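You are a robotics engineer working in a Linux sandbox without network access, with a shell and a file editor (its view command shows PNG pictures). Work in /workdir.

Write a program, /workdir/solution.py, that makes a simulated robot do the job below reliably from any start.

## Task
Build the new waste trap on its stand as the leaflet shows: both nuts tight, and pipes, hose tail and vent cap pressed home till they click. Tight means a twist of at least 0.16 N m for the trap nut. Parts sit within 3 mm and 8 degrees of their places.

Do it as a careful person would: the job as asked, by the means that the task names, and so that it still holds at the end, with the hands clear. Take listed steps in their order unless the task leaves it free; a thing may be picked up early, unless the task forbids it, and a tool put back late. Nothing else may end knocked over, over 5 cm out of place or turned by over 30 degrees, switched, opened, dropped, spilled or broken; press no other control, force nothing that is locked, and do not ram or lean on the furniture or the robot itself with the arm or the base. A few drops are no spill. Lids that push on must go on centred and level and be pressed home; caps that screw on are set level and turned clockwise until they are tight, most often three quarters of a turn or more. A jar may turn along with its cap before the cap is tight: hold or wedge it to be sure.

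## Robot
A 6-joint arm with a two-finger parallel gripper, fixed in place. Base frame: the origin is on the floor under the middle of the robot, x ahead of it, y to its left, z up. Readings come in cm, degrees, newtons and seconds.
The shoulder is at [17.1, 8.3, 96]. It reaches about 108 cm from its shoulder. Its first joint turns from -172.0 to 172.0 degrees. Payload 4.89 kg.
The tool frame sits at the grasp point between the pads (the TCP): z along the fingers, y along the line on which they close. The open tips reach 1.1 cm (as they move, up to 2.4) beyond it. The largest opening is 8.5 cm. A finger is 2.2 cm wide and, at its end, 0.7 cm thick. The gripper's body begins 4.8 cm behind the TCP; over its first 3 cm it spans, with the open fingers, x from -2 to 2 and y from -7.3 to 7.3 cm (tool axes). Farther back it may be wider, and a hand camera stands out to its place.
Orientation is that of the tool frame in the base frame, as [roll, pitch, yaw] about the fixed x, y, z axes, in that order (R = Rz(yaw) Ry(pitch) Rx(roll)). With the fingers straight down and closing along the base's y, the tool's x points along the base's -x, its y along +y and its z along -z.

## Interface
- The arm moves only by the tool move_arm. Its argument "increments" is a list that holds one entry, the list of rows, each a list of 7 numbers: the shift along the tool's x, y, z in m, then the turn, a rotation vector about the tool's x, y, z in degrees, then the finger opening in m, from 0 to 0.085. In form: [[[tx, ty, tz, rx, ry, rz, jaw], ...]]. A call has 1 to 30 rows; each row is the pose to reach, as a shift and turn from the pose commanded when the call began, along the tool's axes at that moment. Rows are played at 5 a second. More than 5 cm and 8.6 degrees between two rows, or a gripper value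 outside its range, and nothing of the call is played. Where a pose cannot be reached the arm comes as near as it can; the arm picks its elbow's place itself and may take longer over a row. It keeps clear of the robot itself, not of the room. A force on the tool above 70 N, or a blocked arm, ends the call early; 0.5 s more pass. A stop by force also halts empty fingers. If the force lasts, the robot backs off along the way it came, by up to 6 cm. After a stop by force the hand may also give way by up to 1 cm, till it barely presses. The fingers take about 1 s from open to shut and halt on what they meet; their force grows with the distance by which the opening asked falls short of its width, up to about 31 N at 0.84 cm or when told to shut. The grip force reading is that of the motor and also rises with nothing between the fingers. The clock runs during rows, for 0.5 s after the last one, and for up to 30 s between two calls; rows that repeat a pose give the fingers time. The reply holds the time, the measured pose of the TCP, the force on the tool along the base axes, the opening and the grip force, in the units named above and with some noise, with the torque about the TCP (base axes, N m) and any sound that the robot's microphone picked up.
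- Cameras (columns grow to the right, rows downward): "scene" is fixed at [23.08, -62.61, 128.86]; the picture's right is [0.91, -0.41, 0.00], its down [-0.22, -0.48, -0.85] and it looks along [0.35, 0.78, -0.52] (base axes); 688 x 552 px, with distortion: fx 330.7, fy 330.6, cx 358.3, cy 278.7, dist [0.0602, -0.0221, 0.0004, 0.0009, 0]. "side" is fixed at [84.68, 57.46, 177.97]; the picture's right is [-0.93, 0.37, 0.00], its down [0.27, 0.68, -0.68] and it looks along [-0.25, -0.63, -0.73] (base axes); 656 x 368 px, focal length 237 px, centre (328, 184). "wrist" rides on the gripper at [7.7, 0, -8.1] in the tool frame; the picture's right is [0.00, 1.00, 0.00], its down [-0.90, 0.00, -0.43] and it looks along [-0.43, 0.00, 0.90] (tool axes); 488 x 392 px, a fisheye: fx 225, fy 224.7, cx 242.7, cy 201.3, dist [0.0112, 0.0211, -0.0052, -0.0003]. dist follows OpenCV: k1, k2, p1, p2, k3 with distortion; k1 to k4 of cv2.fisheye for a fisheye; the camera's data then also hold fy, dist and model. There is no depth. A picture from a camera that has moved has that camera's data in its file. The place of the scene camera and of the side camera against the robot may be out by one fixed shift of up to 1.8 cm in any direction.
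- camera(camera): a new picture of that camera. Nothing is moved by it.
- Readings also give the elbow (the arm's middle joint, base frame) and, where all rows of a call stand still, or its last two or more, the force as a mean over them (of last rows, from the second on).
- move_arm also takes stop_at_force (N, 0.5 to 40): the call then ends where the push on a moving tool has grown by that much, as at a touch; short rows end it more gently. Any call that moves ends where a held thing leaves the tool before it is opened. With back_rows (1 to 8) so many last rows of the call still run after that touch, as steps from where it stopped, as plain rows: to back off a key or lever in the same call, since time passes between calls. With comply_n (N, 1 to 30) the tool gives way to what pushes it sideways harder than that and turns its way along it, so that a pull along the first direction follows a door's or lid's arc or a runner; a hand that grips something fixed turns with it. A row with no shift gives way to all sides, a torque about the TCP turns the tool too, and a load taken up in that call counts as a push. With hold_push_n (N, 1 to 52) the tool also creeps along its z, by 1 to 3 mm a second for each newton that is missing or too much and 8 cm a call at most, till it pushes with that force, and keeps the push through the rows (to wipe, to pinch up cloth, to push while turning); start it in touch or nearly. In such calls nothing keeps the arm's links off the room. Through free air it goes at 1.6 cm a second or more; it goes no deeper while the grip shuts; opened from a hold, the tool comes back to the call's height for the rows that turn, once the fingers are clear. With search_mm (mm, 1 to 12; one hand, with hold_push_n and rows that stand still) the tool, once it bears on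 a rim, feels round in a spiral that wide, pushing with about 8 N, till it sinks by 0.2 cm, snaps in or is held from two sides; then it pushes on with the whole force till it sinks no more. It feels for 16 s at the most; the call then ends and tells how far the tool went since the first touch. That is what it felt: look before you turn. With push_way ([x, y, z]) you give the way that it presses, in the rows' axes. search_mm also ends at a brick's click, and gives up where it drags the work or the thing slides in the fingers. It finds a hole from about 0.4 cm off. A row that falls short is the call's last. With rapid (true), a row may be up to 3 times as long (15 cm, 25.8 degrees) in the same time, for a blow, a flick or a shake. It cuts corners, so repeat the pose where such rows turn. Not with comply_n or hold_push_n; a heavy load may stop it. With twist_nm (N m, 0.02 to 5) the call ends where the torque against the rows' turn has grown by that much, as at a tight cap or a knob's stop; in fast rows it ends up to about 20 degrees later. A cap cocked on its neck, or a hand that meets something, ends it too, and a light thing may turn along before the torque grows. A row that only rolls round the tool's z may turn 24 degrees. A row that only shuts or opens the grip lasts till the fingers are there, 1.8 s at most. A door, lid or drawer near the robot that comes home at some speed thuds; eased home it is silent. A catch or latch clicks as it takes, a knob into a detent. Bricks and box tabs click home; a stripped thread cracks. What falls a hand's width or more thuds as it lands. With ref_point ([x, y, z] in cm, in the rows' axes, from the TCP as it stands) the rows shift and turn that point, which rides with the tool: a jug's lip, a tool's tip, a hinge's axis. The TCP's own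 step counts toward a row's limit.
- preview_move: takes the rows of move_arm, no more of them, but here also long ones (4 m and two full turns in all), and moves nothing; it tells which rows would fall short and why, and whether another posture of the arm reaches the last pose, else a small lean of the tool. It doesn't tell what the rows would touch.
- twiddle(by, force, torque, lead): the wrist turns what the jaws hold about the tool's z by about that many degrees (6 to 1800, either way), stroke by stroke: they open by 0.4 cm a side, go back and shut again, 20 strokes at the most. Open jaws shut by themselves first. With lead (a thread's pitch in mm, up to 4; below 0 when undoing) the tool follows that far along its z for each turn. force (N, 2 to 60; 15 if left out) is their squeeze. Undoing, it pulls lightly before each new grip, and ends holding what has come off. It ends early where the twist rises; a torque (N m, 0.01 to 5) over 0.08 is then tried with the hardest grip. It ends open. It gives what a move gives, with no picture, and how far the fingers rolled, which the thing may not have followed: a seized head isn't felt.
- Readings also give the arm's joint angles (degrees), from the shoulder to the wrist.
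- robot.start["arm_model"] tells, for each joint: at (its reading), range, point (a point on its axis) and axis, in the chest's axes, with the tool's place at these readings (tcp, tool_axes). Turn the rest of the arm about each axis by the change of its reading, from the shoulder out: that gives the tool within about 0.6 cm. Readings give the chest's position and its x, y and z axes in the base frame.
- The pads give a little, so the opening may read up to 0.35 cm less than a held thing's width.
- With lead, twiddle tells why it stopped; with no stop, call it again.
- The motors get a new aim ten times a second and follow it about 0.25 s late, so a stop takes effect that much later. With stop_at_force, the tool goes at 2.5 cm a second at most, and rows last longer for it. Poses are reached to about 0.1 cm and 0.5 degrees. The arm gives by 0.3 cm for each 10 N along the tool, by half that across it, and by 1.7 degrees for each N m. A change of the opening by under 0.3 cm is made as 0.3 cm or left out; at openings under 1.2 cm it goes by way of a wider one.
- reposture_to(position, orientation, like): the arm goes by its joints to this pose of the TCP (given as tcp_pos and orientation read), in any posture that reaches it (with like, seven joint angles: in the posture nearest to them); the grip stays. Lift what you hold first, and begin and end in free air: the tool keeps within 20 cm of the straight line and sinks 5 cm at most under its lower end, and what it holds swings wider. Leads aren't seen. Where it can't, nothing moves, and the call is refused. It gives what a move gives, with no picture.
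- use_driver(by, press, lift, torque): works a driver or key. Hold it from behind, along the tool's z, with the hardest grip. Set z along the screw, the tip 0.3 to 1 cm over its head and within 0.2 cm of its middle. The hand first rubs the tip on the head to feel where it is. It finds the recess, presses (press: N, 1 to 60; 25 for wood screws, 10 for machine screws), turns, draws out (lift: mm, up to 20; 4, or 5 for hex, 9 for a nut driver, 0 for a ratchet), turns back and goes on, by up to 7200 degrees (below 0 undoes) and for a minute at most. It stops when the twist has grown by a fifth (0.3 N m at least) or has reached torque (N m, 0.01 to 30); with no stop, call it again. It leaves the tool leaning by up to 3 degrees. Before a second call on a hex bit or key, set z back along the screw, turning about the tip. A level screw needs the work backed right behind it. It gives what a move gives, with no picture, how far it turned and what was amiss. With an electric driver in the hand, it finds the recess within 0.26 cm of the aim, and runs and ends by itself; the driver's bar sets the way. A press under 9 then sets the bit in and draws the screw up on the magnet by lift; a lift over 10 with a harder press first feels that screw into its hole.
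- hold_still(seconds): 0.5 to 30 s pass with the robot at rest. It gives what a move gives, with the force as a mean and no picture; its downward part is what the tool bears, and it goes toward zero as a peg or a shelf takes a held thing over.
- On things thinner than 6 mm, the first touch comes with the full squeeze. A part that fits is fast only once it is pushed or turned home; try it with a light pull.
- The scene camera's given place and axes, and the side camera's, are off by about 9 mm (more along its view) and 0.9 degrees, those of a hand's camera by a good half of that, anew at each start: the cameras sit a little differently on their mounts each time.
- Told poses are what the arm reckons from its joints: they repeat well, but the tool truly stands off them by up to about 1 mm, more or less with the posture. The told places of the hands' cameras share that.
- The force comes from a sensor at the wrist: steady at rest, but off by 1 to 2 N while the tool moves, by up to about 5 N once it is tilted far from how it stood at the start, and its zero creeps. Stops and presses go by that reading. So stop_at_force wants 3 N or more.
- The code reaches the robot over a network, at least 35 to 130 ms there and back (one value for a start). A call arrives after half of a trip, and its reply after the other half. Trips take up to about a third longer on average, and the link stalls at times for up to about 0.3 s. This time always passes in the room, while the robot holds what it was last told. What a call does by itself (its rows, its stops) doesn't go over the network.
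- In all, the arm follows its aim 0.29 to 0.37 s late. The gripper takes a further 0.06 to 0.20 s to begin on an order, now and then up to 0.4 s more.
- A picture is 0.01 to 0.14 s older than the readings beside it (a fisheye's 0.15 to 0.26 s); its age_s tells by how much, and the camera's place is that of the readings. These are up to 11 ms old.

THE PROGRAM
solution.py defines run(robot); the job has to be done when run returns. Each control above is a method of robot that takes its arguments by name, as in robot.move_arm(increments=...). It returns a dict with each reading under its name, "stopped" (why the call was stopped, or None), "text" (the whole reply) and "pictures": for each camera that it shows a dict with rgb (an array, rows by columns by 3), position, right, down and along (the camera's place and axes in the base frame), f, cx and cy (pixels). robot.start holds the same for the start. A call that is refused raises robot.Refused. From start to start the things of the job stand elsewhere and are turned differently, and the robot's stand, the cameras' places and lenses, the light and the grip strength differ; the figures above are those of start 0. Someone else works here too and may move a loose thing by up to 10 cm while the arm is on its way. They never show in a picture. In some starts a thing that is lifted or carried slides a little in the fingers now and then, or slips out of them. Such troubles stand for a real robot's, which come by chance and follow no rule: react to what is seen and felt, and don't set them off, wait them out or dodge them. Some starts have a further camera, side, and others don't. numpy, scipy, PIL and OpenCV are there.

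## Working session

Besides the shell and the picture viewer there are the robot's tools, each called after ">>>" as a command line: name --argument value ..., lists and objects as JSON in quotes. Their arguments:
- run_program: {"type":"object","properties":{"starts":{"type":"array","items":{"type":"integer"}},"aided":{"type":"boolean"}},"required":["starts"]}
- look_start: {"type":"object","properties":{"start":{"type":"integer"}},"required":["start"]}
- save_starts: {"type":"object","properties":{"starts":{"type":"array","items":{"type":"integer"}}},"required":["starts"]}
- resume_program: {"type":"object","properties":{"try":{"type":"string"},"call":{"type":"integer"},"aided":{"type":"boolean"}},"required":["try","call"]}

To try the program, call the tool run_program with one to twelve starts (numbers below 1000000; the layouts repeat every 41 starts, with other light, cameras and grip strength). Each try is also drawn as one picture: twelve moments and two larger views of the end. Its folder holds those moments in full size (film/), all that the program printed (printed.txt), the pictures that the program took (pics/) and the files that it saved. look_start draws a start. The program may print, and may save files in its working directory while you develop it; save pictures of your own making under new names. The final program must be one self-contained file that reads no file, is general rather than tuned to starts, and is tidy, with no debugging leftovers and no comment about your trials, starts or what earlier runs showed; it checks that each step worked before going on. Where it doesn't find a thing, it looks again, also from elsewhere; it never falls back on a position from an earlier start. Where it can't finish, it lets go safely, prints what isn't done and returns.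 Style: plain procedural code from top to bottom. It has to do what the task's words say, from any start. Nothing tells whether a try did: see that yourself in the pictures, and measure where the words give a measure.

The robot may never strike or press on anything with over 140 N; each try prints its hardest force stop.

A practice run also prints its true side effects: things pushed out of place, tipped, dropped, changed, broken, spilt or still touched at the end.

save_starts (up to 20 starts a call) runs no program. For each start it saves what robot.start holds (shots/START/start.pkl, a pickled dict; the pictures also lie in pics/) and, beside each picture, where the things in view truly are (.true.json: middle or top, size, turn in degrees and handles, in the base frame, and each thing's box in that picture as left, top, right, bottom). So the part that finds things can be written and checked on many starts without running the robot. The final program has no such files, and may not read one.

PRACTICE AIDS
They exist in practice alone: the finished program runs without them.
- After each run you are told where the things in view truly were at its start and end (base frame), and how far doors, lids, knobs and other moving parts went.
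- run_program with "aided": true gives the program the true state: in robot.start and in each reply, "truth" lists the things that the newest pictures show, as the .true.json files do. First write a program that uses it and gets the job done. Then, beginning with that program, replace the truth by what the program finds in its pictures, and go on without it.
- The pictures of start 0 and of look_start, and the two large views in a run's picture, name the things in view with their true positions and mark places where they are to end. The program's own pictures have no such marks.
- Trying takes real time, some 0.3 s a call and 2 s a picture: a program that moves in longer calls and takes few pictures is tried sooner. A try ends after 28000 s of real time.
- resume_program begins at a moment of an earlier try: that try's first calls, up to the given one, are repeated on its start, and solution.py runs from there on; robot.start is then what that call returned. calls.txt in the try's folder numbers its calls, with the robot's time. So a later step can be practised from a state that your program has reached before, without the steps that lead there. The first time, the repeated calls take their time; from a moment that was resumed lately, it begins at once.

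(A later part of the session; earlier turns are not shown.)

```bash
cd /workdir; ls; wc -l src/*.py; cat dev/make.sh; cat /tmp/r.sh; cat /tmp/t.py
```

```text
dev
pics
runs
shots
solution.py
src
start0
   73 src/a_head.py
  189 src/b_shapes.py
  127 src/c_arm.py
  185 src/d_sight.py
  271 src/e_find.py
  206 src/f_plan.py
   53 src/g_steps.py
  189 src/h_look.py
  179 src/i_handle.py
  246 src/j_job.py
 1718 total
#!/bin/sh
# make.sh dev | final
cd /workdir
if [ "$1" = final ]; then cat src/*.py | grep -v '#D$' > solution.py; else cat src/*.py dev/tail.py > solution.py; fi
python3 -c "import ast;ast.parse(open('solution.py').read())" && wc -l solution.py
export OMP_NUM_THREADS=1; python3 $1 1 2 4 7 12 13 > /tmp/o1 2>&1 & python3 $1 24 26 28 31 37 40 > /tmp/o2 2>&1; wait; cat /tmp/o1 /tmp/o2
exec(open('/workdir/dev/load.py').read())
res={}
for s in [int(a) for a in sys.argv[1:]] or SURVEYS:
    vs=setup(s); T=truths(vs); t=time.time(); job.cands=[(0,[])]
    F=find_parts(PARTS,vs,[job.board,job.stand,job.leaflet],job.board.pose[0]+X*4,23,47); res[s]=(F,job.cands)
    miss=list(PARTS); line=''
    for p in F:
        miss.remove(p.name); e,dt,tt=err(p,T)
        if np.linalg.norm(e)>.25 or abs(dt)>4: line+=f'\n    {p.name} {e} dt {dt:.0f} (tilt {tt["tilt"]}) share {p.share:.2f} merit {p.merit:.0f}'
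    print(s,'t %.0f'%(time.time()-t),'spots',len(job.cands),sum(len(g) for _,g in job.cands),'min share %.2f merit %.0f fill %.2f'%(min(p.share for p in F),min(p.merit for p in F),0),'MISS',miss,line,flush=True)
    pickle.dump(res[s],open(f'/tmp/det{s}.pkl','wb'))
```

```bash
cd /workdir; cat src/a_head.py src/b_shapes.py src/c_arm.py
```

```text
"""Builds the waste trap on its stand, step by step as the leaflet shows.

Lengths are in cm and angles in degrees. A pose is a pair (position, rotation matrix) in the base frame.
"""
import functools
import itertools
from types import SimpleNamespace

import cv2
import numpy as np
from scipy.spatial.transform import Rotation

job = SimpleNamespace()  # everything that is known during one run


class Trouble(Exception):
    """A step did not work out."""


# ---------------------------------------------------------------- geometry

X, Y, Z = np.eye(3)
DOWN = np.diag([-1.0, 1.0, -1.0])


def unit(v):
    v = np.asarray(v, float)
    return v / (np.linalg.norm(v, axis=-1, keepdims=True) + 1e-12)


def turn(rotvec):
    return Rotation.from_rotvec(rotvec, degrees=True).as_matrix()


def rotvec_of(rot):
    return Rotation.from_matrix(rot).as_rotvec(degrees=True)


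def angle_between(a, b):
    return np.degrees(np.arccos(np.clip(unit(a) @ unit(b), -1, 1)))


def swing(a, b):
    """Rotation vector of the shortest turn that takes direction a to direction b."""
    return unit(np.cross(a, b)) * angle_between(a, b)


def heading(v):
    return np.degrees(np.arctan2(v[1], v[0]))


def level(azimuth):
    return np.array([np.cos(np.radians(azimuth)), np.sin(np.radians(azimuth)), 0.0])


def wrap(angle):
    return (angle + 180) % 360 - 180


def compose(a, b):
    return a[0] + a[1] @ b[0], a[1] @ b[1]


def invert(a):
    return -a[1].T @ a[0], a[1].T


def shifted(pose, offset):
    return pose[0] + offset, pose[1]


def placed(points, pose):
    return points @ pose[1].T + pose[0]


# ---------------------------------------------------------------- shapes
# Things are made of tubes: rows of origin, axis, inner radius, outer radius and length.
# A part's frame has its origin at the bottom, z up as it is fitted and x along its branch, if it has one.

def tube(start, end, inner, outer, origin=(0, 0, 0), axis=Z):
    return [*(origin + unit(axis) * start), *unit(axis), inner, outer, end - start]


def tubes_at(tubes, pose):
    return np.hstack([placed(tubes[:, :3], pose), tubes[:, 3:6] @ pose[1].T, tubes[:, 6:]])


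def spokes(axis, count):
    first = unit(np.cross(axis, [0.31, 0.53, 0.79]))
    angles = np.arange(count)[:, None] * 2 * np.pi / count
    return np.cos(angles) * first + np.sin(angles) * np.cross(axis, first)


def skin(tubes, spacing, inset=0.0):
    """Points all over the tubes."""
    points = []
    for row in tubes:
        inner, outer, length = row[6:]
        trim = min(inset, length / 2)
        heights = np.linspace(trim, length - trim, int(length / spacing) + 2)
        radii = np.linspace(outer - inset, min(inner + inset, outer - inset), int((outer - inner) / spacing) + 2)
        for radius, height in [(radii[0], h) for h in heights] + [(r, h) for r in radii[1:] for h in heights[[0, -1]]]:
            points.append(row[:3] + row[3:6] * height + radius * spokes(row[3:6], int(6.3 * radius / spacing) + 1))
    return np.vstack(points)


def tube_distance(points, tubes):
    """Distance from each point to the nearest of the tubes; below zero inside."""
    inner, outer, length = tubes[:, 6:].T
    inner = np.where(inner > 0, inner, -outer)
    along = points @ tubes[:, 3:6].T - (tubes[:, :3] * tubes[:, 3:6]).sum(1)
    square = (points ** 2).sum(-1)[..., None] - 2 * points @ tubes[:, :3].T + (tubes[:, :3] ** 2).sum(1)
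    a = np.abs(np.sqrt(np.maximum(square - along ** 2, 0)) - (outer + inner) / 2) - (outer - inner) / 2
    b = np.abs(along - length / 2) - length / 2
    return np.where((a > 0) & (b > 0), np.hypot(a, b), np.maximum(a, b)).min(-1)


def box_distance(points, box):
    pose, half = box
    beyond = np.abs((points - pose[0]) @ pose[1]) - half
    return np.linalg.norm(np.maximum(beyond, 0), axis=-1) + np.minimum(beyond.max(-1), 0)


def ray_lengths(eye, rays, tubes, shrink=0.0):
    """How far each ray from the eye runs before it meets one of the tubes."""
    offset, axes = eye - tubes[:, :3], tubes[:, 3:6]
    height = (offset * axes).sum(1)
    beside = offset - height[:, None] * axes
    climb = rays @ axes.T + 1e-9
    a, b, c = np.maximum(1 - climb ** 2, 1e-12), rays @ beside.T, (beside ** 2).sum(1)

    def span(radius):
        root = np.sqrt(np.maximum(b * b - a * (c - radius ** 2), 0))
        return (-b - root) / a, (root - b) / a

    low, high = (shrink - height) / climb, (tubes[:, 8] - shrink - height) / climb
    (near, far), (bore_near, bore_far) = span(tubes[:, 7] - shrink), span((tubes[:, 6] + shrink) * (tubes[:, 6] > 0))
    enter, leave = np.maximum(near, np.minimum(low, high)), np.minimum(far, np.maximum(low, high))
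    enter = np.where((bore_near <= enter) & (enter < bore_far), bore_far, enter)
    return np.where((enter < leave) & (enter > 0), enter, np.inf).min(1, initial=np.inf)


def block(xs, ys, zs, rot=np.eye(3)):
    spans = np.array([xs, ys, zs], float)
    return (rot @ spans.mean(1), rot), np.ptp(spans, axis=1) / 2


def kind(colour, tubes, bulk=(), boxes=(), tilts=(0,), rolls=(), grips=(), even=False, shiny=False, endwise=False):
    """The tubes and the top of the first box have edges that can be seen; the bulk only takes up room.
    tilts and, for a part with a branch, rolls are the ways it can rest. An even part is the same either way up.
    grips are stretches of its axis: from, to, width between the pads, pads' middle off the axis."""
    solid = np.reshape([*tubes, *bulk], (-1, 9))
    points = skin(solid, 0.5) if len(solid) else np.zeros((1, 3))
    return SimpleNamespace(colour=colour, tubes=np.reshape(tubes, (-1, 9)), solid=solid, boxes=boxes, points=points,
                           middle=(points.min(0) + points.max(0)) / 2, size=np.linalg.norm(np.ptp(points, axis=0)),
                           tilts=tilts, rolls=rolls, grips=grips, even=even, shiny=shiny, endwise=endwise)


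SOCKET_Y, RISER_X = 4.6, 6.2
BEND = [(0, SOCKET_Y * np.cos(a), -3.6 - SOCKET_Y * np.sin(a)) for a in np.linspace(0, np.pi, 7)]
STAND_HEIGHT, BOARD_THICKNESS, BENCH_HEIGHT = 10.97, 1.1, 75.0
KINDS = {
    "board": kind("teal", [tube(0, 3.4, 0, 1.6, (7, -19, 0)), tube(0, 3.4, 0, 1.6, (7, 17, 0)),
                           tube(0, 1.3, 1.8, 2.6, (6, 33.8, 0)), tube(0, 0.8, 0.7, 1.3, (-10, -23.5, 0)),
                           tube(0, 1, 0, 2.1, (-9.5, 4.6, 0)), tube(0, 1, 0, 2.1, (-9.5, -4.6, 0)),
                           tube(0, 1, 0, 2.4, (-9.5, 23.5, 0))],
                  boxes=[block((-14.33, 14.33), (-41.52, 41.52), (-1, 0)), block((-14.8, 14.8), (-42, 42), (-2, 0)),
                         block((-17.3, 45), (-60, 60), (-9, -BOARD_THICKNESS))]),
    "leaflet": kind("plain", [], boxes=[block((0.3, 31), (-21, 21), (-8, 1), turn(Y * -60))]),
    "stand": kind("plain", [tube(*span, 2.51, (0, y, 0)) for y in (SOCKET_Y, -SOCKET_Y)
                           for span in ((-3.6, -0.42, 1.95), (-0.42, 0, 2.26))],
                  [tube(-0.4, 2.8, 0, 2.1, a, np.subtract(b, a)) for a, b in zip(BEND, BEND[1:])],
                  [block((-6, 6), (-10.5, 10.5), (-STAND_HEIGHT, -10.17)), block((-2.8, 2.8), (-3, 3), (-10.2, -7))]),
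    "seal": kind("red", [tube(0.05, 0.82, 1.93, 2.2)], tilts=(0, 20), grips=[(0, 0.9, 0.62, 1.89)], even=True),
    "nut": kind("plain", [tube(0, 1.8, 2.5, 2.86), tube(1.8, 2.03, 1.93, 2.86)], tilts=(0, 20, 90, 160, 180),
                grips=[(0, 2.1, 5.72, 0)], endwise=True),
    "inlet pipe": kind("plain", [tube(0, 7.8, 1.7, 1.9), tube(7.8, 8.6, 1.7, 2.6),
                                tube(1.8, 6.2, 0, 0.91, (0, 0, 4.77), (1, 0, 0.126)),
                                tube(5.4, 7.95, 0.7, 1.1, (RISER_X, 0, 0))],
                       tilts=(0, 45, 65, 85, 97), rolls=(78, -78), grips=[(7.8, 8.6, 5.2, 0), (0, 7.8, 3.8, 0)]),
    "outlet tee": kind("plain", [tube(0, 4.55, 1.6, 1.9), tube(4.55, 8.8, 0, 2.1), tube(8.8, 10.6, 1.07, 1.4),
                                tube(1.5, 5.2, 1.6, 1.85, (0, 0, 6.8), X)], [tube(8.7, 9.2, 0, 1.2)],
                       tilts=(0, 70, 90, 105), rolls=(88, -88),
                       grips=[(8.8, 10.6, 2.8, 0), (4.55, 8.8, 4.2, 0), (0, 4.55, 3.8, 0)]),
    "check valve": kind("blue", [tube(0.07, 2.6, 0, 0.6)], tilts=(0, 65, 90), grips=[(0, 2.7, 1.2, 0)], even=True, endwise=True),
    "vent float": kind("yellow", [tube(0.1, 2.28, 0, 1.0)], tilts=(0, 30, 90), grips=[(0.1, 2.3, 2.0, 0)], even=True, endwise=True),
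    "hose tail": kind("plain", [tube(0, 2.9, 1.18, 1.44), tube(3.2, 5.0, 0.6, 0.88)], [tube(2.9, 3.2, 0.6, 1.1)],
                      tilts=(0, 65, 90, 115), grips=[(0, 2.85, 2.86, 0), (3.3, 5.0, 1.78, 0)], endwise=True),
    "vent cap": kind("plain", [tube(0, 2.86, 1.45, 1.75), tube(2.86, 3.08, 0, 1.52)], tilts=(0, 25, 65, 90, 115),
                     grips=[(0, 2.85, 3.5, 0)], endwise=True),
    "gasket": kind("plain", [tube(0.04, 0.74, 1.68, 2.6)], tilts=(0, 20), grips=[(0, 0.8, 1.33, 1.935)], even=True),
    "bowl": kind("plain", [tube(0, 2.24, 1.4, 1.6), tube(2.24, 4.46, 2.67, 2.89), tube(4.46, 4.6, 2.67, 4.0)],
                 [tube(2.26, 2.4, 1.42, 2.8)], tilts=(0, 40, 59, 75, 165, 180),
                 grips=[(4.45, 4.6, 8.0, 0), (2.3, 4.4, 5.78, 0), (0, 2.1, 3.2, 0)], shiny=True),
    "strainer": kind("plain", [tube(0, 1.54, 2.29, 2.55), tube(1.54, 2.45, 0, 0.37), tube(2.45, 3.6, 0, 0.79)],
                     [tube(0.02, 0.2, 0, 2.3)], tilts=(0, 20, 90, 128),
                     grips=[(2.6, 3.6, 1.58, 0), (0, 1.5, 5.1, 0)], shiny=True),
}


def new_thing(name, pose):
    return SimpleNamespace(name=name, kind=KINDS[name], pose=pose, step=None)


def without(things, *some):
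    return [thing for thing in things if not any(thing is one for one in some)]


def solid_of(things):
    return np.vstack([np.zeros((0, 9))] + [tubes_at(thing.kind.solid, thing.pose) for thing in things])


def middle_of(thing):
    return placed(thing.kind.middle, thing.pose)


def distance_to(points, things):
    """Distance from each point to the nearest of the things."""
    nearest = np.full(points.shape[:-1], np.inf)
    for thing in things:
        local = placed(points, invert(thing.pose))
        if len(thing.kind.solid):
            nearest = np.minimum(nearest, tube_distance(local, thing.kind.solid))
        for box in thing.kind.boxes:
            nearest = np.minimum(nearest, box_distance(local, box))
    return nearest


# ---------------------------------------------------------------- the hand

CAMERA = np.array([7.7, 0, -8.1])


def fingertip(opening):
    """How far the fingertips reach beyond the TCP; they swing on links."""
    return np.sqrt(5.75 ** 2 - (opening / 2 - 0.57) ** 2) - 3.3


def pad_points(opening, spacing=0.75):
    """Points on the two finger pads, in the tool frame."""
    across, back = np.linspace(-1.1, 1.1, int(2.2 / spacing) + 2), np.linspace(0, 3.75, int(3.75 / spacing) + 1)
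    return np.array([(x, side * (opening / 2 + y), fingertip(opening) - z)
                     for x in across for z in back for y in (0, 0.72 + 0.42 * z) for side in (1, -1)])


@functools.lru_cache
def hand_balls(opening):
    """The hand and its camera as balls (x, y, z, radius) in the tool frame."""
    half, tip = opening / 2, fingertip(opening)
    crank = np.arctan2(3.7, 4.4) - np.arcsin((half - 0.57) / 5.75) - 0.12
    knuckle, elbow = (half + 2.55, tip - 5.1), (3.06 + 3.17 * np.cos(crank), -8.35 + 3.17 * np.sin(crank))
    links = [((half + 0.8, tip - 4.1), knuckle, 0.7, 0.7), (knuckle, elbow, 0.7, 0.7), (elbow, (3.06, -8.35), 0.7, 0.7),
             ((1.32, -7.75), (half + 0.75, tip - 4.45), 1.35, 0.65), ((2.2, -8.4), (2.2, -9), 0.9, 2.3)]
    balls = [(*point, 0) for point in pad_points(opening)]
    for a, b, width, radius in links:
        count = int(np.hypot(*np.subtract(a, b)) / 0.9) + 2
        balls += [(x, side * y, z, radius) for y, z in np.linspace(a, b, count)
                  for x in np.linspace(-width, width, 3 if width > 1 else 2) for side in (1, -1)]
    balls += [(x, y, -6, 1.1) for x in (-1, 1) for y in (-2, -1, 0, 1, 2)]
    balls += [(0, 0, -z, 4.1) for z in (11.5, 13.5, 15.5, 17.5)] + [(0, 0, -z, 4.6) for z in (20, 22, 24.5, 27)]
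    balls += [(-4.7, 0, -z, 1.6) for z in (8.2, 9.6, 11)] + [(5, 0, -12.2, 1.2), (6.5, 0, -11.6, 1.2)]
    return np.array(balls + [(8.6, 0, -9.7, 2.3)])


# ---------------------------------------------------------------- the arm

def measure_arm(start):
    model = start["arm_model"]
    point = np.array(model["point"]) + start["chest position"]
    axis = np.array(model["axis"])
    tcp = np.array(model["tcp"]) + start["chest position"]
    job.arm = SimpleNamespace(
        base=point[0], side=(point[6] - point[0]) @ axis[1],
        upper=np.linalg.norm(np.cross(point[3] - point[1], axis[1])),
        fore=np.linalg.norm(np.cross(point[4] - point[3], axis[1])),
        knuckle=(point[4] - point[6]) @ axis[5], hand=(tcp - point[5]) @ axis[6])


def posture(pose):
    """Base angle, wrist roll and the joints' places for a tool pose; None where the arm cannot go."""
    arm, along = job.arm, pose[1][:, 2]
    wrist = pose[0] - along * arm.hand
    out = wrist - arm.base
    if np.hypot(*out[:2]) < 28:
        return None
    base_angle = heading(out) - np.degrees(np.arcsin(arm.side / np.hypot(*out[:2])))
    ahead, across = level(base_angle), level(base_angle + 90)
    if abs(across @ along) > 0.9:
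        return None
    link = unit(np.cross(across, along))
    knuckle = wrist + link * arm.knuckle
    reach = np.array([(knuckle - arm.base) @ ahead, knuckle[2] - arm.base[2]])
    span = np.linalg.norm(reach)
    roll = np.degrees(np.arctan2(np.cross(link, pose[1][:, 0]) @ along, link @ pose[1][:, 0]))
    if not 24 < span < arm.upper + arm.fore - 0.8:
        return None
    rise = np.arctan2(reach[1], reach[0]) + np.arccos(
        (arm.upper ** 2 + span ** 2 - arm.fore ** 2) / (2 * arm.upper * span))
    elbow = arm.base + arm.upper * (ahead * np.cos(rise) + Z * np.sin(rise))
    return SimpleNamespace(base_angle=base_angle, roll=roll, wrist=wrist, knuckle=knuckle, elbow=elbow,
                           link=link, across=across, spare=arm.upper + arm.fore - span)


def reachable(pose):
    joints = posture(pose)
    return joints is not None and abs(joints.roll) < 168


def lean_and_spin(pose):
    """Splits an orientation into a lean off the vertical and a spin that keeps the wrist roll in range."""
    lean = swing(-Z, pose[1][:, 2])
    spin = heading((turn(-lean) @ pose[1] @ DOWN)[:, 0])
    joints = posture(pose)
    if joints is not None:
        spin += 360 * np.round((joints.base_angle - joints.roll - spin) / 360)
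    return lean, spin


def leg(a, b, step=4.5):
    """Poses along a straight line from a to b, one for each row."""
    (lean_a, spin_a), (lean_b, spin_b) = lean_and_spin(a), lean_and_spin(b)
    sweep = np.linalg.norm(lean_b - lean_a) + abs(spin_b - spin_a)
    count = int(np.ceil(max(np.linalg.norm(b[0] - a[0]) / step, sweep / 8, 1)))
    return [(a[0] + t * (b[0] - a[0]),
             turn(lean_a + t * (lean_b - lean_a)) @ turn(Z * (spin_a + t * (spin_b - spin_a))) @ DOWN)
            for t in np.arange(1, count + 1) / count]


def listen(reply):
    """Keeps count of the joints that are heard to click home or to come undone."""
    sounds = " ".join(line for line in reply["text"].splitlines() if line.startswith("heard"))
    job.clicks += sounds.count("snap") - sounds.count("pop")
    job.popped |= "pop" in sounds
    return reply


def note(reply):
    job.pose = (np.array(reply["tcp_pos"], float),
                Rotation.from_euler("xyz", reply["orientation"], degrees=True).as_matrix())
    job.width = reply["grip_width"]
    job.force = np.array(reply["wrist_force"], float)
    if job.held:
        job.held.pose = compose(job.pose, job.hold)
    dreply(reply) #D
    return listen(reply)


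def came_free(reply):
    return "left the tool" in str(reply["stopped"])


def check_hold(reply):
    """Notices when the held part has slipped out; it is then to be looked for below the hand."""
    if came_free(reply):
        note(job.robot.hold_still(seconds=1))
    if job.width < min(job.grip_width - 0.3, 0.4):
        part, job.held = job.held, None
        part.pose = shifted(part.pose, Z * (job.board.pose[0][2] + 1.5 - middle_of(part)[2]))
        raise Trouble(f"the {part.name} slipped out of the fingers")


def play(rows, **options):
    """Plays rows of (shift in cm, turn in degrees) along the tool's axes with the present jaw order."""
    rows = [[*(float(v) / 100 for v in row[:3]), *(float(v) for v in row[3:]), job.jaw / 100] for row in rows]
    reply = note(job.robot.move_arm(increments=[rows], **options))
    if job.held:
        check_hold(reply)
    return reply


def follow(poses, rest=1, **options):
    """Moves through the poses and returns the last reply; a stop ends the move."""
    poses = list(poses) + [poses[-1]] * rest
    for first in range(0, len(poses), 30):
        back = invert(job.pose)
        steps = [compose(back, pose) for pose in poses[first:first + 30]]
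        reply = play([[*shift, *rotvec_of(rot)] for shift, rot in steps], **options)
        if reply["stopped"]:
            break
    return reply


def move(pose, step=4.5, **options):
    return follow(leg(job.pose, pose, step), **options)


def set_jaw(opening, rows=2):
    job.jaw = float(np.clip(opening, 0, 8.5))
    return play([[0] * 6] * rows)
```

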